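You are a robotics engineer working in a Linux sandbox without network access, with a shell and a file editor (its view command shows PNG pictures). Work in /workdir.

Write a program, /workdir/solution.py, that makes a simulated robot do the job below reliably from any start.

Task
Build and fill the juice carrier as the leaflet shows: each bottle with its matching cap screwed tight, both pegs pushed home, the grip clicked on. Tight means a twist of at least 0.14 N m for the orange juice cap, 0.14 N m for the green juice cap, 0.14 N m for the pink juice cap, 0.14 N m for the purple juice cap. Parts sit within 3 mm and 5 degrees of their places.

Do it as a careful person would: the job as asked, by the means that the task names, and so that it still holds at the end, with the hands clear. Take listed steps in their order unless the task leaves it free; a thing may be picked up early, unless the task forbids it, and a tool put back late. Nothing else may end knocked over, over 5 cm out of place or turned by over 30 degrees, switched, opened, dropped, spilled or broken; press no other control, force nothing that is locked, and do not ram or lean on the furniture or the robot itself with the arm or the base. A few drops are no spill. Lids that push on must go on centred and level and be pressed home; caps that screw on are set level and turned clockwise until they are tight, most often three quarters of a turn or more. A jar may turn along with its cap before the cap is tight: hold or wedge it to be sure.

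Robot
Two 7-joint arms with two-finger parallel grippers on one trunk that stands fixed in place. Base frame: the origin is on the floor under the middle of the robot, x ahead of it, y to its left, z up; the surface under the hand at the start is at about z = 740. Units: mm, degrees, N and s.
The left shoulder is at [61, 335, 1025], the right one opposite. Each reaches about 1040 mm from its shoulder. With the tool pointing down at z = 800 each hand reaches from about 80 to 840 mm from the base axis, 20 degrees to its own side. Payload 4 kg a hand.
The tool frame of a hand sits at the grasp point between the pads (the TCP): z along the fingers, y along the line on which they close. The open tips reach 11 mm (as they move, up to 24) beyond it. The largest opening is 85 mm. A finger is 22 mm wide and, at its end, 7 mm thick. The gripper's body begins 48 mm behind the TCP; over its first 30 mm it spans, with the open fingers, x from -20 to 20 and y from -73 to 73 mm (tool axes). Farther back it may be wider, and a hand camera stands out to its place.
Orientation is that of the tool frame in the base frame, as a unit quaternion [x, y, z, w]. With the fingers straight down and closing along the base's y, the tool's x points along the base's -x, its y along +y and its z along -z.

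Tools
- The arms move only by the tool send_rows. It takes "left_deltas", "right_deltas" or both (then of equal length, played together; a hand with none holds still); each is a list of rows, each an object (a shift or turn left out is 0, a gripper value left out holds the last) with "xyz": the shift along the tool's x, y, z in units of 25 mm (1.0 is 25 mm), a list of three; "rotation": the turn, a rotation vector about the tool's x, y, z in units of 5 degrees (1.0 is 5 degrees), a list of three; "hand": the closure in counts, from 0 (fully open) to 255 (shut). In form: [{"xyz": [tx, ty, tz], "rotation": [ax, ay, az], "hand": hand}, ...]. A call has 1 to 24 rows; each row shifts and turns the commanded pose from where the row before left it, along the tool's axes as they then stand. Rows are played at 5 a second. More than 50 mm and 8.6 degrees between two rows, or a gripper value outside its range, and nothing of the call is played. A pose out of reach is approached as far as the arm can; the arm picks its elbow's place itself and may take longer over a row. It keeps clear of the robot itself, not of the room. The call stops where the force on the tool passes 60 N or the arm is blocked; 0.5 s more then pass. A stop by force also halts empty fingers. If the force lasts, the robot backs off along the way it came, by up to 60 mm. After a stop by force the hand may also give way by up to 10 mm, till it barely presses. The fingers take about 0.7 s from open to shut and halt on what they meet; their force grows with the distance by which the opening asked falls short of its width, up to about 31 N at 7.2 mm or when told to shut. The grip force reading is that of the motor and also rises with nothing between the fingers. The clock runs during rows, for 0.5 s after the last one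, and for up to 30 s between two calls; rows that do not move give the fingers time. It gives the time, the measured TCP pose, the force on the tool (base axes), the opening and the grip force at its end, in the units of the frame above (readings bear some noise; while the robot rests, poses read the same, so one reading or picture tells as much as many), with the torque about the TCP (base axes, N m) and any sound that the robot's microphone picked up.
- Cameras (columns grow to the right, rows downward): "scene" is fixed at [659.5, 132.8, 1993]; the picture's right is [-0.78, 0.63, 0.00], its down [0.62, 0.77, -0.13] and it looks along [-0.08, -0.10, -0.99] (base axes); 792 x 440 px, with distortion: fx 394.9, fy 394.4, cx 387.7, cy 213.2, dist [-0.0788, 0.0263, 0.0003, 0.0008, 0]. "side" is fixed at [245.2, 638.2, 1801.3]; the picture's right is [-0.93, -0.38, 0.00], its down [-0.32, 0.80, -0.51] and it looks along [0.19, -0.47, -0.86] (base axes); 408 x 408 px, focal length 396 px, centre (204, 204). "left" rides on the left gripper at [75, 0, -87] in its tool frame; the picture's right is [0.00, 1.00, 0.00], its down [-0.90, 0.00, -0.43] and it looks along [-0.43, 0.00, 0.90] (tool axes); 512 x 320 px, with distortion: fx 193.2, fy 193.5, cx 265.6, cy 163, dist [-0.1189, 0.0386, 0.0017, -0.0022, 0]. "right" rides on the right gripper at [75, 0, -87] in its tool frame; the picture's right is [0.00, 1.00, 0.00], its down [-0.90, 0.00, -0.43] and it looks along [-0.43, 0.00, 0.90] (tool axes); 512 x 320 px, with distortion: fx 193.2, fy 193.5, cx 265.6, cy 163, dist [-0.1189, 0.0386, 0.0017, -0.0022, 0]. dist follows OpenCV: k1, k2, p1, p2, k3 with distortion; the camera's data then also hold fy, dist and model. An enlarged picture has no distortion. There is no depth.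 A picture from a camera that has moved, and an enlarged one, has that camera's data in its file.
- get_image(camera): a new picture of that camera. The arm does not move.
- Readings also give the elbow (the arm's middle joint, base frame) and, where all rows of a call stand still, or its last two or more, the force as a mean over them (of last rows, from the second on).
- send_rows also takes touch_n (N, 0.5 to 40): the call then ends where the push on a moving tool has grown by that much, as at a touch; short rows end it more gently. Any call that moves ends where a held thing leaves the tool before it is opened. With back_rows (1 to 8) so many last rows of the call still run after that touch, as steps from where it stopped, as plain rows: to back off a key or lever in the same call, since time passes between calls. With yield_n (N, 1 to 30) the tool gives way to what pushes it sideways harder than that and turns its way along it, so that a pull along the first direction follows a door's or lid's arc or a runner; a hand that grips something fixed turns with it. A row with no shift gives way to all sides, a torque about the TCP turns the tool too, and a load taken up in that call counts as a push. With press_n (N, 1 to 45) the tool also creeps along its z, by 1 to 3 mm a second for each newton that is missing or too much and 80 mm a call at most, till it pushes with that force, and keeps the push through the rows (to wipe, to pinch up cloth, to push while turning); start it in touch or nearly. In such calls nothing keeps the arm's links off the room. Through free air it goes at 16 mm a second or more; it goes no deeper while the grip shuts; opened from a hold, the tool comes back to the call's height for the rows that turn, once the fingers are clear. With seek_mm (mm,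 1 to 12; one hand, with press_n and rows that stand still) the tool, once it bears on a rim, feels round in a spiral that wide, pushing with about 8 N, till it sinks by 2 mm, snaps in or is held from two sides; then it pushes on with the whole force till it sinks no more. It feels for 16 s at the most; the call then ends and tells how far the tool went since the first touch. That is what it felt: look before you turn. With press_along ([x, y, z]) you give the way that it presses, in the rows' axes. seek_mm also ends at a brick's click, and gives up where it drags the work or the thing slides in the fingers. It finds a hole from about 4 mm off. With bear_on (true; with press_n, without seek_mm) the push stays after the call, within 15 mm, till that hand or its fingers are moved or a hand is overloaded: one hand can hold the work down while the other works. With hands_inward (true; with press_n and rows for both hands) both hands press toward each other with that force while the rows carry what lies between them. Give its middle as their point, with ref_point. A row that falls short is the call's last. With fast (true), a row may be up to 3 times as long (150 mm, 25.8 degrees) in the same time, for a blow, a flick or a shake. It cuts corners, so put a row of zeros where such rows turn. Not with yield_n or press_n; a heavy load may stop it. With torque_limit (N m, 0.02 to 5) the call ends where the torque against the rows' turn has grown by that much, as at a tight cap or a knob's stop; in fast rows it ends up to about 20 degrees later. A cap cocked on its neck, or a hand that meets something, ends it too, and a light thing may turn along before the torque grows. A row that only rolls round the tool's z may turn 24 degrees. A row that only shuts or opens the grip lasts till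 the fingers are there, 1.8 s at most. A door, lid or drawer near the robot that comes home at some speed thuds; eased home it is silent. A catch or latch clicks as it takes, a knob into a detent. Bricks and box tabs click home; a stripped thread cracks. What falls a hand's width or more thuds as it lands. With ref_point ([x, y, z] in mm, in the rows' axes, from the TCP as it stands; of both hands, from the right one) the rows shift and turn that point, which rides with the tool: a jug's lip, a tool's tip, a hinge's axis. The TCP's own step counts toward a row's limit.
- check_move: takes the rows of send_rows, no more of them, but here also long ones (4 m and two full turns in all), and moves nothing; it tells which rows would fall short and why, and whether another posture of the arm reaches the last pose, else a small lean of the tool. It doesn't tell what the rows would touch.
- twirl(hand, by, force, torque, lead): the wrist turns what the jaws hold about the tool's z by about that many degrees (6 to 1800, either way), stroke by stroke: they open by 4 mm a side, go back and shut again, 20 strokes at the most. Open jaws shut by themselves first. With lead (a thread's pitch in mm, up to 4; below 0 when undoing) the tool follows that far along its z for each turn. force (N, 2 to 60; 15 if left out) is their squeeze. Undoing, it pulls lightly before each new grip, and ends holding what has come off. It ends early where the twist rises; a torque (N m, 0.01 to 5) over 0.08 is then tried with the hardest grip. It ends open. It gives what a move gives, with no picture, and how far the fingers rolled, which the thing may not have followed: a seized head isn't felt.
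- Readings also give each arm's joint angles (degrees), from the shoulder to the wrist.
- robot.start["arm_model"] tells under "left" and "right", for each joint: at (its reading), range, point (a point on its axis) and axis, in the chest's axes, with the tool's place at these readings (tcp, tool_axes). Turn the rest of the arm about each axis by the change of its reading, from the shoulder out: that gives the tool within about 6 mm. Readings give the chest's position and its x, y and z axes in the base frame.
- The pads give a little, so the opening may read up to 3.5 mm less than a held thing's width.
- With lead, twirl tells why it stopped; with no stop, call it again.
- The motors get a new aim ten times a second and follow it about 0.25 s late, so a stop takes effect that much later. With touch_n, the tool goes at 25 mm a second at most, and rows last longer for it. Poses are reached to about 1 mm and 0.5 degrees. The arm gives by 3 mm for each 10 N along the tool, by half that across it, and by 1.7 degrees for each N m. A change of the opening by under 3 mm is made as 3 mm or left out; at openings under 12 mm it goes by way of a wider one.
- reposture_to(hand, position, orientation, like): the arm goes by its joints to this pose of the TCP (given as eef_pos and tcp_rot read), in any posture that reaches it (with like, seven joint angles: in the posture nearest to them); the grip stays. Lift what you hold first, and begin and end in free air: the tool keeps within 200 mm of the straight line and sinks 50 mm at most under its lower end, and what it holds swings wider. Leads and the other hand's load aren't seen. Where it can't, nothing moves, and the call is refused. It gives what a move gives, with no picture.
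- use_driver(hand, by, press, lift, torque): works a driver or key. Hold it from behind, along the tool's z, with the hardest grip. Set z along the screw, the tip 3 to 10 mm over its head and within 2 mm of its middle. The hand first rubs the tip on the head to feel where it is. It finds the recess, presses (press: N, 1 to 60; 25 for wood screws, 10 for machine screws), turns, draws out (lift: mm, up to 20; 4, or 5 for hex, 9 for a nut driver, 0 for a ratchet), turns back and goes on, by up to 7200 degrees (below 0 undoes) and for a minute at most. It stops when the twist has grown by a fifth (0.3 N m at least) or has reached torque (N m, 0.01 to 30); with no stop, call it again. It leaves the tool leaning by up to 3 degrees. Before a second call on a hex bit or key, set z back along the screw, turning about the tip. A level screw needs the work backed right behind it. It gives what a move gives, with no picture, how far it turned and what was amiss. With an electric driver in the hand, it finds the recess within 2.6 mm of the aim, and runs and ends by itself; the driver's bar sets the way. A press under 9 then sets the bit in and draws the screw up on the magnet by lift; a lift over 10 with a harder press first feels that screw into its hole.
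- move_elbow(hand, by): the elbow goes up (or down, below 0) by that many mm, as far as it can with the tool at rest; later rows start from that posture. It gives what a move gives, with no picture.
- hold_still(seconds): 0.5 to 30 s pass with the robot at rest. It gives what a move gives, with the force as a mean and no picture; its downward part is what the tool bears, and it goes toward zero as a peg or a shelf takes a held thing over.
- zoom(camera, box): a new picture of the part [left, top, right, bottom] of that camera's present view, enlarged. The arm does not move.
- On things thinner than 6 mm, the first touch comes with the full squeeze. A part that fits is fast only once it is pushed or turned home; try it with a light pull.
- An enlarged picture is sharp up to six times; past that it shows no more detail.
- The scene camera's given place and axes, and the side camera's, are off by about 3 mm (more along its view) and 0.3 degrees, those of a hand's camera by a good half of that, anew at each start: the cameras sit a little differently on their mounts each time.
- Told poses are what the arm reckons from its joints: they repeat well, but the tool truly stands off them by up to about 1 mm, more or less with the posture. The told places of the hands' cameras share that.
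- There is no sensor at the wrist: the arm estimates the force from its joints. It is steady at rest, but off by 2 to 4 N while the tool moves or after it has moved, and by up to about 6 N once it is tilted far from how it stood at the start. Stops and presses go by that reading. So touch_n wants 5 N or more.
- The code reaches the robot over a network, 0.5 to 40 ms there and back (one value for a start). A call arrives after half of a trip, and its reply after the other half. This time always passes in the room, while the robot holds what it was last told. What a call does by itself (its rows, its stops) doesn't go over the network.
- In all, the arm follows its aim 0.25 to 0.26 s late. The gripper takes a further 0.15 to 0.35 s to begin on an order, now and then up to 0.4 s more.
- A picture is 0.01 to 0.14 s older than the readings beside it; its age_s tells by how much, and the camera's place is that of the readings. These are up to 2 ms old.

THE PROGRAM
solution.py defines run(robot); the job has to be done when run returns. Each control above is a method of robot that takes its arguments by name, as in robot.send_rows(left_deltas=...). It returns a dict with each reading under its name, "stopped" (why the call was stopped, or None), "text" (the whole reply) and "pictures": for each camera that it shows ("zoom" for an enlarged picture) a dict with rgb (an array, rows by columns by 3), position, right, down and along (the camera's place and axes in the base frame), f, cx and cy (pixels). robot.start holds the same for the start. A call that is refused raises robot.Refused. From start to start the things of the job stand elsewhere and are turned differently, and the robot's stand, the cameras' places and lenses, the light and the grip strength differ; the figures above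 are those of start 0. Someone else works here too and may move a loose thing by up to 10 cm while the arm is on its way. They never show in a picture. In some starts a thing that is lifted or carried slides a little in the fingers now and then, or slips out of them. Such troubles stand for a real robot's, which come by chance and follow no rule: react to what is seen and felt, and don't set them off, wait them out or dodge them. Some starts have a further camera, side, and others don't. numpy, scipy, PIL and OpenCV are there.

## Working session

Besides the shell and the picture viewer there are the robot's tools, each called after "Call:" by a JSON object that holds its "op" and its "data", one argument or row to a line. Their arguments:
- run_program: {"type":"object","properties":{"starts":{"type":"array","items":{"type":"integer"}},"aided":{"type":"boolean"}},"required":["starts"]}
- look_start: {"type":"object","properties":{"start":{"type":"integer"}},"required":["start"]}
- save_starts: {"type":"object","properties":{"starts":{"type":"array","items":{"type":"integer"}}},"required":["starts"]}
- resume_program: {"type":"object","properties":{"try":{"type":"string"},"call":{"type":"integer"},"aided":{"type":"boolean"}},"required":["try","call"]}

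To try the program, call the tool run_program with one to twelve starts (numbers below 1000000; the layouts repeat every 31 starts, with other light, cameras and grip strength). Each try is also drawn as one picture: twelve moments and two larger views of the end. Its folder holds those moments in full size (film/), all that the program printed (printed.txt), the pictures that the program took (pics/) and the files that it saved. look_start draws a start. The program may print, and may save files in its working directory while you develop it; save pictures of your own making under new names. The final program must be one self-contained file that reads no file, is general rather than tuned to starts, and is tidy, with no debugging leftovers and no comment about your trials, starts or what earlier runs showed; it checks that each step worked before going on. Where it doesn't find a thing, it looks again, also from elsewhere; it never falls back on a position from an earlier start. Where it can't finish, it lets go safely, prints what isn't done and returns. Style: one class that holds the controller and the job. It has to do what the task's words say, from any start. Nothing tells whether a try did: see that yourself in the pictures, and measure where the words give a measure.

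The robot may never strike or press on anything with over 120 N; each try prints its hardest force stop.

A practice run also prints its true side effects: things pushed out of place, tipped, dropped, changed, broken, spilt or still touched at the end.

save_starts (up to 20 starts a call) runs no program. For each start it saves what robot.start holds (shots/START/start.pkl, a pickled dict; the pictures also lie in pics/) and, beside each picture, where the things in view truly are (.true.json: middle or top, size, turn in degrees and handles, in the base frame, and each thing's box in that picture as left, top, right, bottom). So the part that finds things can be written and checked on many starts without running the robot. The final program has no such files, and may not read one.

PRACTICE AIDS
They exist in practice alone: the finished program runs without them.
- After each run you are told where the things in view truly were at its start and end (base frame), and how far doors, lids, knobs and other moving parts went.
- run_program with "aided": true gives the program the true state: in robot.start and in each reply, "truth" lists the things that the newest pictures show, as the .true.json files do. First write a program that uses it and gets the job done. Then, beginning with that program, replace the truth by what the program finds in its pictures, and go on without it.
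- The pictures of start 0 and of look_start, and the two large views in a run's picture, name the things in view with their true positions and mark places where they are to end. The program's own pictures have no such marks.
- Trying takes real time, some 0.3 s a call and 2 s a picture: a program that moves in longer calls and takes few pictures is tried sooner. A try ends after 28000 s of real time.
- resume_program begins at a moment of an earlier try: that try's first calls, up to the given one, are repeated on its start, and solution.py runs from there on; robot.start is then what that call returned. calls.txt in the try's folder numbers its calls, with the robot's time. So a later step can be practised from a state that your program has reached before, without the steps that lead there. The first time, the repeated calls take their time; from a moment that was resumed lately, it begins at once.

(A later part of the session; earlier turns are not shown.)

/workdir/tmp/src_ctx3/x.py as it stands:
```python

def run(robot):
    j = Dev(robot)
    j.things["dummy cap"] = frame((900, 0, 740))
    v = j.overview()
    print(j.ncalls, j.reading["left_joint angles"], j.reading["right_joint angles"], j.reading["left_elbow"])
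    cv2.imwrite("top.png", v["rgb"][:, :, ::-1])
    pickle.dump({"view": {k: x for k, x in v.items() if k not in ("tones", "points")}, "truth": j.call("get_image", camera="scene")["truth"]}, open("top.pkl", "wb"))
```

```bash
cd /workdir && cat src/dev.py src/x.py sheet.py; ls runs | tail -8
```

```text
# ================================================================== development only
import pickle, os, time, glob, traceback
TRUE = {"carrier base": "base", "cross divider": "divider", "handle board": "handle", "mango juice bottle": "orange bottle",
        "lime juice bottle": "green bottle", "guava juice bottle": "pink bottle", "grape juice bottle": "purple bottle",
        "orange juice cap": "orange cap", "green juice cap": "green cap", "pink juice cap": "pink cap", "purple juice cap": "purple cap"}

def true_pose(t):
    return frame(t["centre"], t["yaw"]) @ frame((10.25 * (t["name"] == "locking peg"), 0, -t["size"][2] / 2))

def log(*a):
    with open("log.txt", "a") as f: print(*a, file=f)

def slim(view):
    return {k: v for k, v in view.items() if k not in ("tones", "colours", "paints", "vacant", "covers")}

class Dev(CarrierJob):
    n = 0
    ncalls = 0
    stop_before = None
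    def call(self, control, **a):
        self.ncalls += 1
        r = super().call(control, **a)
        odd = [l for l in r["text"].split("\n") if not l.startswith(("clock", "left_", "right_", "chest", "picture", "stopped")) and l.strip() and "joints allow" not in l]
        if control == "reposture_to": log(f"   [{self.ncalls}] reposture", a["hand"], np.round(a["like"]), r[a["hand"] + "_joint angles"], r["stopped"], odd)
        if control == "twirl": log(f"   [{self.ncalls}] twirl", a["by"], r["stopped"], r.get("fingers rolled"), odd[:3])
        if control == "send_rows":
            hands = [h for h in SIDE if h + "_deltas" in a]
            if len(hands) == 2 or "press_n" in a: log(f"   [{self.ncalls}] press", [(r[h + "_eef_pos"], r[h + "_wrist_force"], r[h + "_moment"][2]) for h in hands])
            if r["stopped"] or odd:
                log(f"   [{self.ncalls}]", str(r["stopped"])[:150].replace("the force on the tool changed by as much as was asked", "TOUCH")[:90], str(odd)[:200], [r[h + "_joint angles"] for h in hands] if "touch_n" not in a else "")
        if r.get("truth") and a.get("camera") == "scene" and control == "get_image": self.truth = r["truth"]
        return r

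    def set_gap(self, hand, gap):
        super().set_gap(hand, gap)
        if gap == 0: log(f"   [{self.ncalls}] shut {hand}", self.gap(hand), self.force(hand))

    def lower(self, hand, goal, *a, **k):
        r = super().lower(hand, goal, *a, **k)
        log(f"   [{self.ncalls}] lower short {r:.1f}", self.force(hand))
        return r

    def take(self, hand, name, hold, *a):
        log(f"   take {name} {hand}", tool_numbers(hand, self.pose(name) @ hold["pick"]).round(), posture(hand, self.pose(name) @ hold["pick"]).round())
        super().take(hand, name, hold, *a)

    def calibrate(self, hand):
        super().calibrate(hand)
        e = inv(frame(place_of(self.mount[hand]))) @ self.mount_error[hand] @ frame(place_of(self.mount[hand]))
        log("   calibrated", hand, place_of(e).round(1), rotvec_of(e).round(2), place_of(self.pose("base")).round(1))

    def overview(self):
        v = super().overview()
        self.n += 1
        cv2.imwrite(f"f{self.n:03d}_top.jpg", v["rgb"][:, :, ::-1])
        if not os.path.exists("top.pkl") and not self.built: pickle.dump({"view": slim(v), "truth": getattr(self, "truth", [])}, open("top.pkl", "wb"))
        self.finds = [f"  f{self.n:03d} top:"]
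        return v

    def found(self, name, view, pose, merit):
        old = self.things.get(name)
        d = 999 if old is None else norm(place_of(old) - place_of(pose))
        self.finds.append(f"{name[:2]}{name.split()[-1][0]} {merit:.2f}" + (f" AT {place_of(pose).round().astype(int).tolist()} {yaw_of(pose):.0f} d{d:.0f}" if d > 6 else ""))

    def survey(self, name):
        self.finds = []
        try: super().survey(name)
        finally:
            log(*self.finds)
            self.tell()

    def tell(self):
        now = {}
        for t in getattr(self, "truth", []):
            k = t["name"]
            while k in now: k += "+"
            now[k] = (*[int(v) for v in t["centre"]], int(t["yaw"]), t.get("tilt"))
        old = getattr(self, "told", {})
        ch = [f"{k} {v}" for k, v in now.items() if k in old and (norm(np.subtract(v[:3], old[k][:3])) > 1.5 or abs(wrap(v[3] - old[k][3])) > 1 or v[4] != old[k][4])]
        if ch: log("  truth:", "; ".join(ch))
        self.told = now

    def seen(self, name, view, res):
        im = cv2.resize(view["rgb"], None, fx=2, fy=2, interpolation=cv2.INTER_CUBIC).copy()
        for v, P, uv, n, w in res["matches"]:
            if v is view:
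                q = project(view, apply(res["pose"], P))
                for a, b, nn, ww in zip(q, uv, n, w):
                    ok = abs((a - b) @ nn) < 1 and ww > 0.01
                    cv2.circle(im, tuple(int(round(t * 16)) for t in (a + 0.5) * 2 - 0.5), 18, (0, 255, 255) if ok else (255, 0, 0), -1, cv2.LINE_AA, 4)
        self.n += 1
        cv2.imwrite(f"f{self.n:03d}_{name.replace(' ', '_')}.jpg", im[:, :, ::-1])
        old = self.pose(name)
        d = inv(old) @ res["pose"]
        with open(f"f{self.n:03d}.pkl", "wb") as f:
            pickle.dump({"name": name, "view": slim(view), "old": old, "new": res["pose"], "things": dict(self.things), "held": dict(self.held), "tools": {h: self.tool(h) for h in SIDE}, "gaps": {h: self.gap(h) for h in SIDE}}, f)
        who = traceback.extract_stack()[-2].name
        who = traceback.extract_stack()[-3].name if who == "refine" else who
        log(f"  f{self.n:03d} {who} {name}: sup {res['support']:.2f}/{res['count']} col {res.get('share', -1):.2f} at {place_of(res['pose']).round(1)} {yaw_of(res['pose']):.1f} d {place_of(d).round(1)} {rotvec_of(d).round(1)}")

    def state(self):
        s = {k: v for k, v in self.__dict__.items() if k not in ("robot", "lens")}
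        s["reading"] = {k: v for k, v in self.reading.items() if k != "pictures"}
        s["lens"] = {c: {**slim(l), "rgb": np.zeros(l["rgb"].shape[:2] + (0,))} for c, l in self.lens.items()}
        return s

    def mark(self, label):
        log(f"== {label} call {self.ncalls} clock {self.reading['clock']} real {time.time() - T0:.0f} cpu {time.process_time():.0f}")
        with open(f"state_{self.reading['clock']:.1f}_{self.ncalls}.pkl", "wb") as f:
            pickle.dump(self.state(), f)

    def attempt(self, title, action):
        self.mark(title)
        if title == self.stop_before: raise SystemExit
        def loud():
            try: action()
            except Exception as e:
                log("!!", title, repr(e)); raise
        return super().attempt(title, loud)

T0 = time.time()

def make(robot):
    if robot.start["clock"] == 0: return Dev(robot)
    for f in sorted(glob.glob(f"/workdir/runs/*/state_{robot.start['clock']:.1f}_*.pkl"), reverse=True):
        s = pickle.load(open(f, "rb"))
        if all(norm(np.subtract(s["reading"][k], robot.start[k])) < 0.5 for k in ("left_eef_pos", "right_eef_pos")):
            job = Dev.__new__(Dev)
            job.__dict__.update(s); job.robot = robot; job.reading.update(robot.start); job.stop_before = None
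            log("resumed", f)
            return job
    raise RuntimeError("no state")


def run(robot):
    make(robot).run()
import sys,glob,cv2,numpy as np,geo
d=sys.argv[1]; ims=[]
for k in sys.argv[2:]:
    f=glob.glob(f'{d}/f{int(k):03d}_*.jpg')[0]; im=cv2.imread(f)[:,:,::-1]
    im=cv2.resize(im,(768,int(768*im.shape[0]/im.shape[1])),interpolation=cv2.INTER_AREA).copy(); cv2.putText(im,f.split('/')[-1],(5,20),0,0.6,(255,0,255),2); ims.append(im)
geo.save('tmp/a.png',geo.tile(ims,2))
030_start2
030_start4
030_start5
030_start6
030_start8
030_start9
031_start1
031_start2
```

```bash
cd /workdir && grep -v "stops so far" runs/031_start2/log.txt | cut -c1-230 | head -230
```

```text
== placing the base call 0 clock 0.0 real 0 cpu 1
  f001 top: lel 0.45 AT [831, -3, 740] 0 d999 bab 0.84 AT [710, 109, 740] 99 d999 rar 0.50 AT [660, 335, 740] -83 d1047 puc 1.04 AT [637, -497, 740] -0 d999 pic 1.07 AT [389, -136, 740] -0 d999 orc 0.83 AT [662, -223, 740] -0 d999
  f002 inspect base: sup 0.87/742 col 0.98 at [708.  112.6 737.7] 98.6 d [ 4.1  1.  -2.3] [-0.   0.  -0.2]
   take base left [698. 176. 814.  -0.  -0. 189.] [ 14.  60.   0.  51.  -0.  69. -23.]
  f003 inspect base: sup 0.88/678 col 0.97 at [707.1 111.9 736.3] 98.5 d [-0.6  1.  -1.4] [-0.  -0.  -0.1]
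   [16] shut left 14.1 [-0.3  0.8  2.9]
  f004 check_load base: sup 0.90/566 col -1.00 at [400.5   1.2 758.1] 100.0 d [ 0.3 -0.4 -1.3] [-0.1 -0.4 -0.1]
   [21] lower short 0.5 [ 0.7  0.3 -1.1]
  f005 calibrate base: sup 0.84/791 col 0.99 at [4.040e+02 4.000e-01 7.365e+02] 100.2 d [-0.1 -4.3 -3.5] [-0.   0.   0.1]
  f006 calibrate base: sup 0.88/790 col -1.00 at [4.041e+02 4.000e-01 7.359e+02] 100.2 d [-0.1 -4.5 -4.1] [-0.1  0.1  0.1]
  f007 calibrate base: sup 0.85/691 col 0.99 at [401.6   1.9 737.3] 100.1 d [ 1.8 -2.3 -2.7] [-0.  0.  0.]
  f008 calibrate base: sup 0.94/689 col -1.00 at [401.6   2.1 736. ] 100.1 d [ 2.  -2.2 -4. ] [-0.1  0.   0.1]
  f009 calibrate base: sup 0.88/713 col 0.98 at [400.8  -0.8 737.3] 100.0 d [-0.7 -1.  -2.7] [-0.  -0.  -0.1]
  f010 calibrate base: sup 0.94/712 col -1.00 at [400.6  -0.9 736.3] 100.0 d [-0.7 -0.8 -3.7] [-0. -0. -0.]
   calibrated left [ 1.6  0.  -3.3] [-0.07  0.07 -0.  ] [4.022e+02 1.000e-01 7.391e+02]
  f011 calibrate base: sup 0.95/718 col 0.99 at [403.3  -1.4 740.8] 100.4 d [-1.7 -0.8  1.7] [-0.   0.   0.3]
  f012 calibrate base: sup 0.95/718 col -1.00 at [403.2  -1.5 741.3] 100.4 d [-1.7 -0.7  2.2] [0.  0.1 0.3]
  f013 calibrate base: sup 0.98/726 col 0.98 at [400.1  -0.9 740.7] 100.4 d [-0.7  2.2  1.5] [-0.   0.   0.3]
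  f014 calibrate base: sup 0.97/726 col -1.00 at [400.2  -0.9 741.4] 100.4 d [-0.6  2.1  2.3] [-0.   0.1  0.3]
  f015 calibrate base: sup 0.97/745 col 0.98 at [401.2   1.9 740.7] 100.3 d [2.  0.6 1.6] [ 0.  -0.   0.2]
  f016 calibrate base: sup 0.97/748 col -1.00 at [401.3   1.9 741.2] 100.3 d [1.9 0.5 2.1] [-0.  -0.1  0.2]
   calibrated right [1.3 0.7 1.7] [-0.05  0.08 -0.02] [4.020e+02 1.000e-01 7.395e+02]
== plain slat 1 call 37 clock 74.0 real 66 cpu 8
  f017 top: lel 0.45 bab 1.04 rar 0.46 puc 1.04 pic 1.06 orc 0.81 grc 0.90 pub 0.70 pib 0.95 orb 0.93 grb 0.89 pe1 1.00 pe2 0.86 grg 0.83
  truth: carrier base (402, 0, 779, -80, 0)
   take plain slat 1 left [554. 327. 796.   0.  -0.  97.] [ 1. 42.  0. 96.  0. 42. 82.]
  f018 inspect plain slat 1: sup 0.97/147 col 1.00 at [560.2 326.4 752.1] -83.4 d [1.5 5.6 0.1] [-0. -0. -0.]
   [48] shut left 5.9 [-0.4  0.3  2.2]
  f019 line_up base: sup 0.91/640 col 0.98 at [4.02e+02 1.00e-01 7.39e+02] 100.2 d [ 0.   0.  -0.5] [-0.   0.  -0.2]
  f020 check_load plain slat 1: sup 0.87/94 col -1.00 at [317.  -17.1 825.7] -79.9 d [ 0.6  0.2 -1.1] [ 0.1 -0.6 -0. ]
   [55] stopped in row 14 (left hand): TOUCH; the commanded pose now lies on the row's line, as fa [] 
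   [55] lower short 1.2 [ 0.3 -0.2  3. ]
  f021 misfit base: sup 0.94/613 col 0.98 at [ 4.019e+02 -7.000e-01  7.388e+02] 100.1 d [-0.8  0.2 -0.1] [-0.   0.  -0.1]
  f022 misfit plain slat 1: sup 0.98/120 col 1.00 at [340.7 -11.9 750.9] -79.9 d [0.3 0.1 0.1] [-0. -0. -0.]
== plain slat 2 call 58 clock 109.6 real 103 cpu 12
  f023 top: lel 0.45 bab 1.02 rar 0.48 puc 1.04 pic 1.05 orc 0.81 grc 0.91 pub 0.70 pib 0.95 orb 0.92 grb 0.89 pe1 1.00 pe2 0.86 grg 0.82
  truth: plain slat (341, -12, 767, -80, 0)
   take plain slat 2 left [626. 334. 796.   1.  -5.  97.] [ 0. 46.  0. 86.  1. 43. 82.]
  f024 inspect plain slat 2: sup 0.97/94 col 0.99 at [629.7 333.9 752. ] -83.5 d [ 0.5 -0.1 -0.1] [ 0.  -0.  -0.1]
   [70] shut left 5.9 [-1.3 -0.5  2.4]
  f025 line_up base: sup 0.95/600 col 0.95 at [ 4.021e+02 -7.000e-01  7.386e+02] 99.9 d [-0.  -0.2 -0.2] [-0.  -0.  -0.2]
  f026 check_load plain slat 2: sup 0.93/99 col -1.00 at [487.9  13.9 824.1] -80.2 d [ 0.9 -0.4  0.1] [-0.1 -0.9 -0.1]
   [77] stopped in row 14 (left hand): TOUCH; the commanded pose now lies on the row's line, as fa [] 
   [77] lower short 2.9 [-0.5 -0.8  1.7]
  f027 misfit base: sup 0.93/562 col 0.98 at [ 4.026e+02 -2.000e-01  7.388e+02] 99.8 d [ 0.4 -0.6  0.2] [-0.  0. -0.]
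  f028 misfit plain slat 2: sup 0.98/121 col 1.00 at [463.8  10.2 750.9] -80.2 d [ 0.3 -0.1  0.1] [ 0. -0.  0.]
== green slat 1 call 80 clock 148.1 real 144 cpu 16
  f029 top: lel 0.45 bab 1.09 rar 0.50 puc 1.04 pic 1.05 orc 0.81 grc 0.91 pub 0.69 pib 0.94 orb 0.92 grb 0.89 pe1 1.00 pe2 0.86 grg 0.84
  truth: plain slat+ (464, 10, 767, -80, 0)
   take green slat 1 left [525. 322. 790.  -0.   0.  97.] [  2.  40.   0. 102.  -0.  38.  82.]
  f030 inspect green slat 1: sup 0.97/132 col 1.00 at [525.6 320.4 752.1] -83.4 d [1.6 0.1 0. ] [-0.  -0.   0.1]
   [91] shut left 5.9 [0.2 1.4 1.5]
  f031 line_up base: sup 0.95/577 col 0.98 at [ 4.025e+02 -3.000e-01  7.386e+02] 100.0 d [-0.1  0.1 -0.2] [-0.   0.   0.2]
  f032 check_load green slat 1: sup 0.90/98 col -1.00 at [316.2 -14.4 824.3] -80.5 d [-0.4 -0.1 -0.9] [-0.  -0.3 -0. ]
   [98] lower short 1.5 [0.4 1.  4.6]
  f033 misfit base: sup 0.92/600 col 0.97 at [4.020e+02 2.000e-01 7.385e+02] 99.9 d [ 0.6  0.3 -0.1] [-0.   0.  -0.1]
  f034 misfit green slat 1: sup 0.98/123 col 0.90 at [341.2 -10.5 780.5] -80.0 d [0.1 0.5 0. ] [-0.1  0.1  0.1]
== green slat 2 call 101 clock 182.0 real 183 cpu 20
  f035 top: lel 0.45 bab 1.03 rar 0.55 puc 1.04 pic 1.06 orc 0.81 grc 0.92 pub 0.69 pib 0.94 orb 0.92 grb 0.88 pe1 0.99 pe2 0.87 grg 0.83
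  truth: green slat (341, -11, 797, -80, 0)
   take green slat 2 left [595. 329. 790.  -0.   0.  97.] [ 1. 46.  0. 87. -0. 47. 83.]
  f036 inspect green slat 2: sup 0.98/132 col 1.00 at [594.7 329.9 752.1] -83.4 d [-1.4 -0.3  0.1] [ 0.  -0.  -0.1]
   [113] shut left 5.9 [-0.2 -0.5  1.6]
  f037 line_up base: sup 0.93/559 col 0.92 at [4.020e+02 4.000e-01 7.384e+02] 99.8 d [ 0.1  0.  -0.1] [-0.   0.  -0.2]
  f038 check_load green slat 2: sup 0.94/97 col -1.00 at [488.1  14.3 824.8] -80.2 d [ 1.2 -0.1 -0.5] [-0.  -0.8 -0. ]
   [120] lower short 2.1 [-0.2  1.7  5.3]
  f039 misfit base: sup 0.91/596 col 0.95 at [402.    1.2 738.3] 99.8 d [ 0.9 -0.2 -0.1] [-0.  0.  0.]
  f040 misfit green slat 2: sup 0.98/123 col 0.88 at [463.6  11.7 780.6] -80.2 d [0.2 0.2 0.3] [-0.1  0.   0.1]
== divider call 123 clock 217.4 real 223 cpu 25
  f041 top: lel 0.45 bab 0.84 rar 0.62 puc 1.04 pic 1.06 orc 0.83 grc 0.92 pub 0.70 pib 0.94 orb 0.91 grb 0.91 pe1 1.00 pe2 0.86 grg 0.84
  truth: green slat+ (464, 12, 797, -80, 0)
  f042 inspect divider: sup 0.73/233 col 1.00 at [664.5 337.2 751.2] -83.1 d [ 0.7  0.2 -0.9] [ 0.  -0.   0.3]
   take divider left [654. 423. 821. -10.  -1.  97.] [-14.  52.   0.  68. -11.  61. 102.]
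  f043 inspect divider: sup 1.00/118 col 1.00 at [659.5 376.6 751.3] -83.6 d [ 1.  -0.3  0.1] [-0.   0.  -0.5]
   [144] shut left 5.9 [1.5 0.8 1.3]
  f044 line_up base: sup 0.93/572 col 0.97 at [4.024e+02 7.000e-01 7.389e+02] 100.0 d [-0.6 -0.2  0.6] [-0.  -0.   0.2]
  f045 check_load divider: sup 0.97/96 col -1.00 at [386.8  94.8 816.9] 9.6 d [ 0.4 -0.2 -0.6] [-0.   0.2  0. ]
   [151] lower short -0.3 [-0.5  1.2  2.4]
   [154] lower short 1.1 [ 0.  -0.4  4.5]
  f046 misfit base: sup 0.80/474 col 0.94 at [402.3   0.9 739.1] 99.9 d [0.2 0.  0.2] [ 0. -0. -0.]
  f047 misfit divider: sup 1.00/118 col 1.00 at [4.023e+02 7.000e-01 7.518e+02] 10.2 d [-0.  -0.2  0.7] [ 0.  -0.   0.3]
== purple bottle call 157 clock 287.2 real 292 cpu 29
  f048 top: lel 0.45 bab 0.95 rar 0.58 AT [658, 337, 740] -83 d6 puc 1.04 pic 1.06 orc 0.81 grc 0.92 pub 0.70 pib 0.94 orb 0.91 grb 0.90 pe1 1.00 pe2 0.84 grg 0.84
  truth: cross divider (402, 1, 782, 10, 0)
   take purple bottle right [ 677. -372.  866.   -0.   -0. -234.] [ -3.  51.   0.  61.   0.  68. -51.]
  f049 inspect purple bottle: sup 0.72/165 col 0.38 at [ 678.2 -371.4  740.1] 65.1 d [ 1.1 -1.1  0.1] [ 0.   0.  -0.9]
   [169] shut right 28.9 [-0.2  0.1  1. ]
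  f050 line_up base: sup 0.89/433 col 0.96 at [402.1   0.9 739.1] 100.2 d [0.  0.2 0. ] [0.  0.  0.3]
  f051 check_load purple bottle: sup 0.73/147 col -1.00 at [375.1 -37.1 824.5] 99.8 d [-0.  -0.6  0.3] [-0.3  0.1 -0.1]
   [176] lower short -0.7 [ 0.   0.7 -1.1]
   [179] lower short 2.1 [-0.6 -1.2  2.4]
  f052 misfit base: sup 0.84/420 col 0.92 at [401.8   0.8 739.3] 100.3 d [-0.1  0.3  0.2] [-0. -0.  0.]
  f053 misfit purple bottle: sup 0.83/153 col 0.27 at [374.4 -36.1 752.4] 99.7 d [0.5 0.4 1. ] [-0.2 -0.3 -0.6]
== pink bottle call 182 clock 328.3 real 336 cpu 33
  f054 top: lel 0.45 bab 0.82 rar 0.57 puc 1.04 pic 1.06 orc 0.81 grc 0.91 pib 0.95 orb 0.91 grb 0.89 pe1 1.00 pe2 0.84 grg 0.83
  truth: grape juice bottle (374, -36, 811, -170, 0)
   take pink bottle right [ 632.  -19.  866.   -0.   -0. -217.] [ 29.  56.   0.  49.   0.  74. -66.]
  f055 inspect pink bottle: sup 0.67/165 col 0.55 at [636.3 -19.5 740. ] 21.8 d [ 4.  -2.3  0. ] [ 0.   0.  -1.2]
   [194] shut right 28.9 [0.2 0.6 1.4]
  f056 line_up base: sup 0.84/360 col 0.90 at [4.02e+02 7.00e-01 7.39e+02] 100.1 d [-0.1 -0.2 -0.3] [ 0.  -0.  -0.1]
  f057 check_load pink bottle: sup 0.88/147 col -1.00 at [363.1  26.9 825. ] 100.3 d [-0.  -0.3  0.7] [0.  0.  0.1]
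   [201] lower short -0.7 [ 1.3 -1.3 -2.2]
   [204] stopped in row 2 (right hand): TOUCH; the commanded pose now lies on the row's line, as fa [] 
   [204] lower short 3.0 [ 0.  -0.7 -0.5]
  f058 misfit base: sup 0.82/375 col 0.85 at [402.   1. 739.] 100.1 d [ 0.3 -0.   0. ] [0. 0. 0.]
  f059 misfit pink bottle: sup 0.78/152 col 0.53 at [363.7  25.7 752.6] 99.9 d [-1.   0.2  1.6] [-0.   0.5 -0.2]
== orange bottle call 207 clock 371.3 real 382 cpu 37
  f060 top: lel 0.45 bab 0.72 rar 0.58 puc 1.04 pic 1.06 orc 0.82 grc 0.94 orb 0.91 grb 0.89 pe1 1.00 pe2 0.84 grg 0.82
  truth: guava juice bottle (363, 27, 811, -170, 0)
   take orange bottle right [ 697. -119.  865.   -7.  -13. -207.] [ 24.  51.   0.  62.  14.  58. -57.]
  f061 inspect orange bottle: sup 0.85/78 col 0.57 at [ 703.6 -121.5  740. ] 62.6 d [ 0.9 -3.   0. ] [ 0.   0.  -0.4]
   [219] shut right 28.1 [1.2 0.1 1.9]
  f062 line_up base: sup 0.77/276 col 0.78 at [4.023e+02 6.000e-01 7.395e+02] 100.3 d [-0.5 -0.2  0.4] [-0.  -0.   0.2]
  f063 check_load orange bottle: sup 0.61/84 col -1.00 at [439.9 -25.1 825.3] 100.1 d [ 0.1  0.4 -0. ] [-0.5 -0.   0. ]
   [226] lower short 0.0 [ 1.9  0.1 -0.6]
   [229] lower short 1.1 [1.9 1.  2.2]
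  f064 misfit base: sup 0.74/290 col 0.69 at [4.027e+02 7.000e-01 7.396e+02] 100.2 d [ 0.1 -0.4  0.1] [-0.   0.  -0.1]
  f065 misfit orange bottle: sup 0.75/76 col 0.55 at [441.2 -24.  752. ] 100.7 d [ 0.8 -0.4  0.4] [-0.  -0.1  0.4]
== green bottle call 232 clock 413.0 real 426 cpu 41
  f066 top: lel 0.45 bab 0.69 rar 0.57 puc 1.04 pic 1.06 orc 0.78 grc 0.92 grb 0.89 pe1 1.00 pe2 0.87 grg 0.81
  truth: mango juice bottle (441, -24, 811, 101, 0)
   take green bottle left [566.  70. 866.   0.   0.  79.] [28. 44.  0. 74.  0. 61. 73.]
  f067 inspect green bottle: sup 0.81/180 col 0.54 at [570.9  69.2 740.3] 79.1 d [ 0.3 -4.5  0.3] [-0.  -0.   0.1]
   [244] shut left 28.1 [-1.1 -0.2  5.2]
  f068 line_up base: sup 0.72/191 col 0.70 at [402.2   0.8 739.4] 100.0 d [ 0.2  0.4 -0.2] [-0.   0.  -0.2]
  f069 check_load green bottle: sup 0.89/144 col -1.00 at [428.9  38.2 824. ] 100.4 d [ 0.6  0.8 -0.9] [ 0.4 -0.1  0. ]
   [251] lower short -0.1 [ 0.8 -0.1 -0.3]
   [254] lower short 1.3 [ 2.2 -0.1  1.9]
  f070 misfit base: sup 0.75/269 col 0.59 at [402.1   0.9 739.2] 100.0 d [ 0.1  0.1 -0.1] [ 0. -0.  0.]
  f071 misfit green bottle: sup 0.75/138 col 0.55 at [430.2  36.7 753.8] 100.0 d [-1.7 -0.7  2.6] [ 0.1 -0.5 -0.1]
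== purple cap call 257 clock 456.4 real 473 cpu 47
  f072 top: lel 0.45 bab 0.71 rar 0.58 puc 1.04 pic 1.06 orc 0.81 grc 0.93 pe1 1.00 pe2 0.85 grg 0.80
  truth: lime juice bottle (430, 38, 811, -170, 0)
   take purple cap right [ 636. -493.  765.   -0.    0. -210.] [-15.  55.   0.  72.   0.  53. -15.]
  f073 inspect purple cap: sup 0.95/77 col 1.00 at [ 637.1 -491.9  739.7] 0.0 d [ 1.2  1.  -0.3] [ 0. -0.  0.]
   [268] shut right 36.3 [0.3 0.  0.5]
  f074 line_up base: sup 0.76/309 col 0.48 at [4.018e+02 7.000e-01 7.393e+02] 100.3 d [-0.1  0.3  0.1] [ 0.  -0.   0.3]
  f075 line_up purple bottle: sup 0.67/83 col 0.36 at [374.5 -36.4 751.4] 100.5 d [0.3 0.2 0.1] [-0.  -0.   0.2]
  f076 check_load purple cap: sup 0.92/60 col -1.00 at [400.7 -68.7 881.8] 159.9 d [-1.8  1.3 -2.7] [0.8 1.3 0. ]
   [275] stopped in row 5 (right hand): TOUCH; the commanded pose now lies on the row's line, as fa [] 
   [275] lower short 5.7 [ 0.  -0.4  2.3]
   [276] twirl 900 the twist at the wrist rose to the torque asked for 448.0 ['fingers rolled: 448.0', 'strokes: 4']
   [277] shut right 36.6 [ 1.2 -1.   1.1]
   [278] press [([375.5, -35.6, 884.5], [0.5, 0.0, 7.8], 0.46)]
  f077 inspect base: sup 0.73/356 col 0.80 at [406.6  -2.9 739.2] 91.2 d [-4.4 -4.2 -0.1] [ 0.  -0.  -9.1]
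== pink cap call 283 clock 531.7 real 576 cpu 51
  f078 top: lel 0.45 bab 0.70 rar 0.60 pic 1.05 orc 0.81 grc 0.93 pe1 0.99 pe2 0.85 grg 0.80
  truth: carrier base (407, -2, 779, -89, 0); plain slat (344, -4, 767, -89, 0); green slat (344, -4, 797, -89, 0); plain slat+ (469, -2, 767, -89, 0); green slat+ (470, -1, 797, -89, 0); cross divider (407, -2, 782, 1, 0); mango 
   take pink cap left [ 388. -133.  765.   -0.    0.   60.] [55. 52.  0. 79. -0. 49. 65.]
  f079 inspect pink cap: sup 0.90/78 col 1.00 at [ 391.7 -131.1  740. ] -0.0 d [3.9 1.5 0. ] [ 0. -0. -0.]
   [297] shut left 36.3 [-0.3 -0.1  1.6]
  f080 line_up base: sup 0.61/297 col 0.52 at [407.2  -2.6 739. ] 91.0 d [ 0.3 -0.6 -0.2] [ 0.  -0.  -0.2]
  f081 line_up pink bottle: sup 0.70/83 col 0.28 at [373.2  27.7 751. ] 91.0 d [-1.2  0.3  0.1] [-0. -0.  0.]
  f082 check_load pink cap: sup 0.93/57 col -1.00 at [350.1  63.6 883.2] 61.1 d [ 0.5  0.8 -1.5] [-0.5  0.3  0. ]
   [304] stopped in row 5 (left hand): TOUCH; the commanded pose now lies on the row's line, as far [] 
   [304] lower short 7.8 [0.4 1.9 1.8]
   [305] twirl 900 the twist at the wrist rose to the torque asked for 451.0 ['fingers rolled: 451.0', 'strokes: 5']
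   [306] shut left 36.6 [ 0.6 -0.8  1.8]
   [307] press [([375.2, 28.0, 886.3], [0.6, -0.9, 6.5], 0.52)]
  f083 inspect base: sup 0.59/278 col 0.52 at [410.  -10.2 739.1] 80.0 d [-7.7 -2.7  0.2] [ -0.  -0. -11.]
== orange cap call 312 clock 622.5 real 700 cpu 55
  f084 top: lel 0.45 bab 0.71 AT [398, -10, 740] 80 d12 rar 0.58 orc 0.82 grc 0.91 pe1 1.00 pe2 0.86 grg 0.81
  truth: carrier base (402, -9, 779, -100, 0); plain slat (341, 2, 767, -100, 0); green slat (341, 2, 797, -100, 0); plain slat+ (464, -20, 767, -100, 0); green slat+ (464, -20, 797, -100, 0); cross divider (402, -9, 782, -10, 0);
   take orange cap right [ 661. -219.  765.   -0.    0. -210.] [ 11.  57.   0.  68.   0.  55. -41.]
  f085 inspect orange cap: sup 0.88/77 col 0.88 at [ 663.1 -219.3  739.7] -0.0 d [ 2.4 -0.  -0.3] [ 0.  0. -0.]
   [325] shut right 36.6 [ 2.1  0.5 -0.2]
  f086 line_up base: sup 0.63/297 col 0.38 at [401.7  -8.9 740. ] 80.0 d [ 1.5 -3.4 -0. ] [ 0. -0. -0.]
  f087 line_up orange bottle: sup 0.65/79 col 0.52 at [429.4 -45.3 752.1] 80.3 d [ 1.  -0.4  0.1] [0.  0.  0.3]
  f088 check_load orange cap: sup 0.83/65 col -1.00 at [417.  -87.6 883.7] 110.0 d [-0.9  0.7 -0.7] [0.3 0.4 0. ]
  f089 line_up base: sup 0.65/350 col 0.40 at [401.7  -9.1 739.5] 80.1 d [-0.2  0.  -0.4] [0.  0.  0.1]
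  f090 line_up orange bottle: sup 0.78/81 col 0.53 at [430.8 -45.8 751.7] 80.7 d [-0.1 -1.5  0. ] [ 0.  -0.   0.3]
  f091 check_load orange cap: sup 0.82/66 col -1.00 at [421.9 -84.9 884. ] 110.6 d [-0.3 -0.  -0.5] [0.  0.2 0. ]
   [334] stopped in row 6 (right hand): TOUCH; the commanded pose now lies on the row's line, as fa [] 
   [334] lower short 6.0 [ 0.1 -0.6  0.2]
   [335] twirl 900 the twist at the wrist rose to the torque asked for 449.0 ['fingers rolled: 449.0', 'strokes: 5']
   [336] shut right 36.3 [ 0.6 -0.3 -0.3]
   [337] press [([431.1, -45.5, 882.7], [1.3, -0.6, 6.5], 0.56)]
  f092 inspect base: sup 0.79/278 col 0.63 at [406.7  -5.4 739.6] 74.2 d [ 4.5 -4.3  0. ] [-0.  0. -6.]
== green cap call 342 clock 710.5 real 823 cpu 60
  f093 top: lel 0.45 bab 0.63 rar 0.58 grc 0.94 pe1 0.99 pe2 0.86 grg 0.80
  truth: carrier base (407, -5, 779, -106, 0); plain slat (346, 12, 767, -106, 0); green slat (346, 12, 797, -106, 0); plain slat+ (467, -22, 767, -106, 0); green slat+ (467, -22, 797, -106, 0); cross divider (407, -5, 782, -16, 0
   take green cap right [ 585. -373.  765.   -0.    0. -240.] [ -4.  48.   0.  89.   0.  42. -56.]
  f094 inspect green cap: sup 0.74/77 col 1.00 at [ 587.  -372.5  739.7] -0.0 d [ 1.9  0.8 -0.3] [ 0. -0. -0.]
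   [353] shut right 36.6 [0.6 0.3 0.6]
  f095 line_up base: sup 0.79/178 col 0.38 at [406.4  -5.2 739.4] 74.1 d [ 0.1  0.4 -0.1] [ 0.  -0.  -0.1]
  f096 line_up green bottle: sup 0.74/86 col 0.57 at [447.   16.5 751.6] 74.6 d [-0.   0.1  0.1] [0.  0.  0.5]
  f097 check_load green cap: sup 0.94/66 col -1.00 at [476.2 -14.7 881.1] -166.2 d [-1.2  2.3 -3. ] [ 1.5  0.8 -0. ]
  f098 line_up base: sup 0.78/183 col 0.37 at [406.5  -5.1 739.6] 74.0 d [ 0.1 -0.1  0.2] [ 0.  -0.  -0.1]
  f099 line_up green bottle: sup 0.74/85 col 0.57 at [447.   16.5 751.8] 74.8 d [-0.   0.1  0.1] [-0.   0.   0.3]
  f100 check_load green cap: sup 0.98/66 col -1.00 at [474.8 -12.3 884.1] -165.5 d [-0.2  0.   0.1] [-0.  0.  0.]
   [363] stopped in row 3 (right hand): TOUCH; the commanded pose now lies on the row's line, as fa [] 
   [363] lower short 11.5 [ 0.5 -1.  -0.1]
   [364] twirl 900 the grip shut on nothing 290.0 ['fingers rolled: 290.0', 'strokes: 2']
   [365] shut right 0.0 [ 0.4 -0.8  0.9]
   [366] twirl -600 the jaws are shut, and hold nothing 0.0 ['fingers rolled: 0.0', 'strokes: 0']
   [367] shut right 0.0 [ 0.4 -0.8  1. ]
!! green cap Setback('the green cap slipped out of the fingers')
== drawing back call 368 clock 781.6 real 909 cpu 68
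== green cap call 369 clock 782.9 real 910 cpu 68
  f101 top: lel 0.45 bab 0.60 rar 0.61 grc 0.00 AT [0, 0, 740] 0 d999 pe1 1.00 pe2 0.86 grg 0.80 grc 0.00 AT [0, 0, 740] 0 d999 grc 0.00 AT [0, 0, 740] 0 d999 grc 0.00 AT [0, 0, 740] 0 d999 grc 0.05 AT [863, -139, 740] 0 d999 grc 
  truth: cross divider (406, -7, 782, -16, 5); green juice cap (439, -13, 830, 163, 88)
!! green cap Setback('the green cap is nowhere to be seen')
== drawing back call 398 clock 838.8 real 958 cpu 75
== green cap call 398 clock 838.8 real 958 cpu 75
  f102 top: lel 0.45 bab 0.61 rar 0.57 grc 0.00 AT [0, 0, 740] 0 d999 pe1 1.00 pe2 0.86 grg 0.80 grc 0.00 AT [0, 0, 740] 0 d999 grc 0.00 AT [0, 0, 740] 0 d999 grc 0.00 AT [0, 0, 740] 0 d999 grc 0.04 AT [868, -144, 740] -0 d999 grc
!! green cap Setback('the green cap is nowhere to be seen')
== drawing back call 427 clock 892.8 real 1004 cpu 81
== green cap call 427 clock 892.8 real 1004 cpu 81
  f103 top: lel 0.45 bab 0.60 rar 0.70 grc 0.00 AT [0, 0, 740] 0 d999 pe1 1.00 pe2 0.87 grg 0.80 grc 0.00 AT [0, 0, 740] 0 d999 grc 0.00 AT [0, 0, 740] 0 d999 grc 0.00 AT [0, 0, 740] 0 d999 grc 0.04 AT [863, -140, 740] 0 d999 grc 
!! green cap Setback('the green cap is nowhere to be seen')
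== drawing back call 456 clock 947.0 real 1049 cpu 87
== green cap call 456 clock 947.0 real 1049 cpu 87
  f104 top: lel 0.45 bab 0.61 rar 0.59 grc 0.00 AT [0, 0, 740] 0 d999 pe1 1.00 pe2 0.85 grg 0.80 grc 0.00 AT [0, 0, 740] 0 d999 grc 0.00 AT [0, 0, 740] 0 d999 grc 0.00 AT [0, 0, 740] 0 d999 grc 0.04 AT [863, -139, 740] -0 d999 grc
!! green cap Setback('the green cap is nowhere to be seen')
== drawing back call 485 clock 1000.4 real 1095 cpu 93
== clearing the hands call 485 clock 1000.4 real 1095 cpu 93
== clearing the hands call 486 clock 1004.1 real 1097 cpu 93
```

```bash
cd /workdir && python3 sheet.py runs/031_start2 76 82 88 97 99 100 && ls runs/031_start2 | head -5; ls runs/031_start2/pics | wc -l; du -sh runs; df -h . | tail -1
```

```text
calls.txt
f001_top.jpg
f002.pkl
f002_base.jpg
f003.pkl
368
779M	runs
/dev/vda        252G  2.3G   79G   3% /
```

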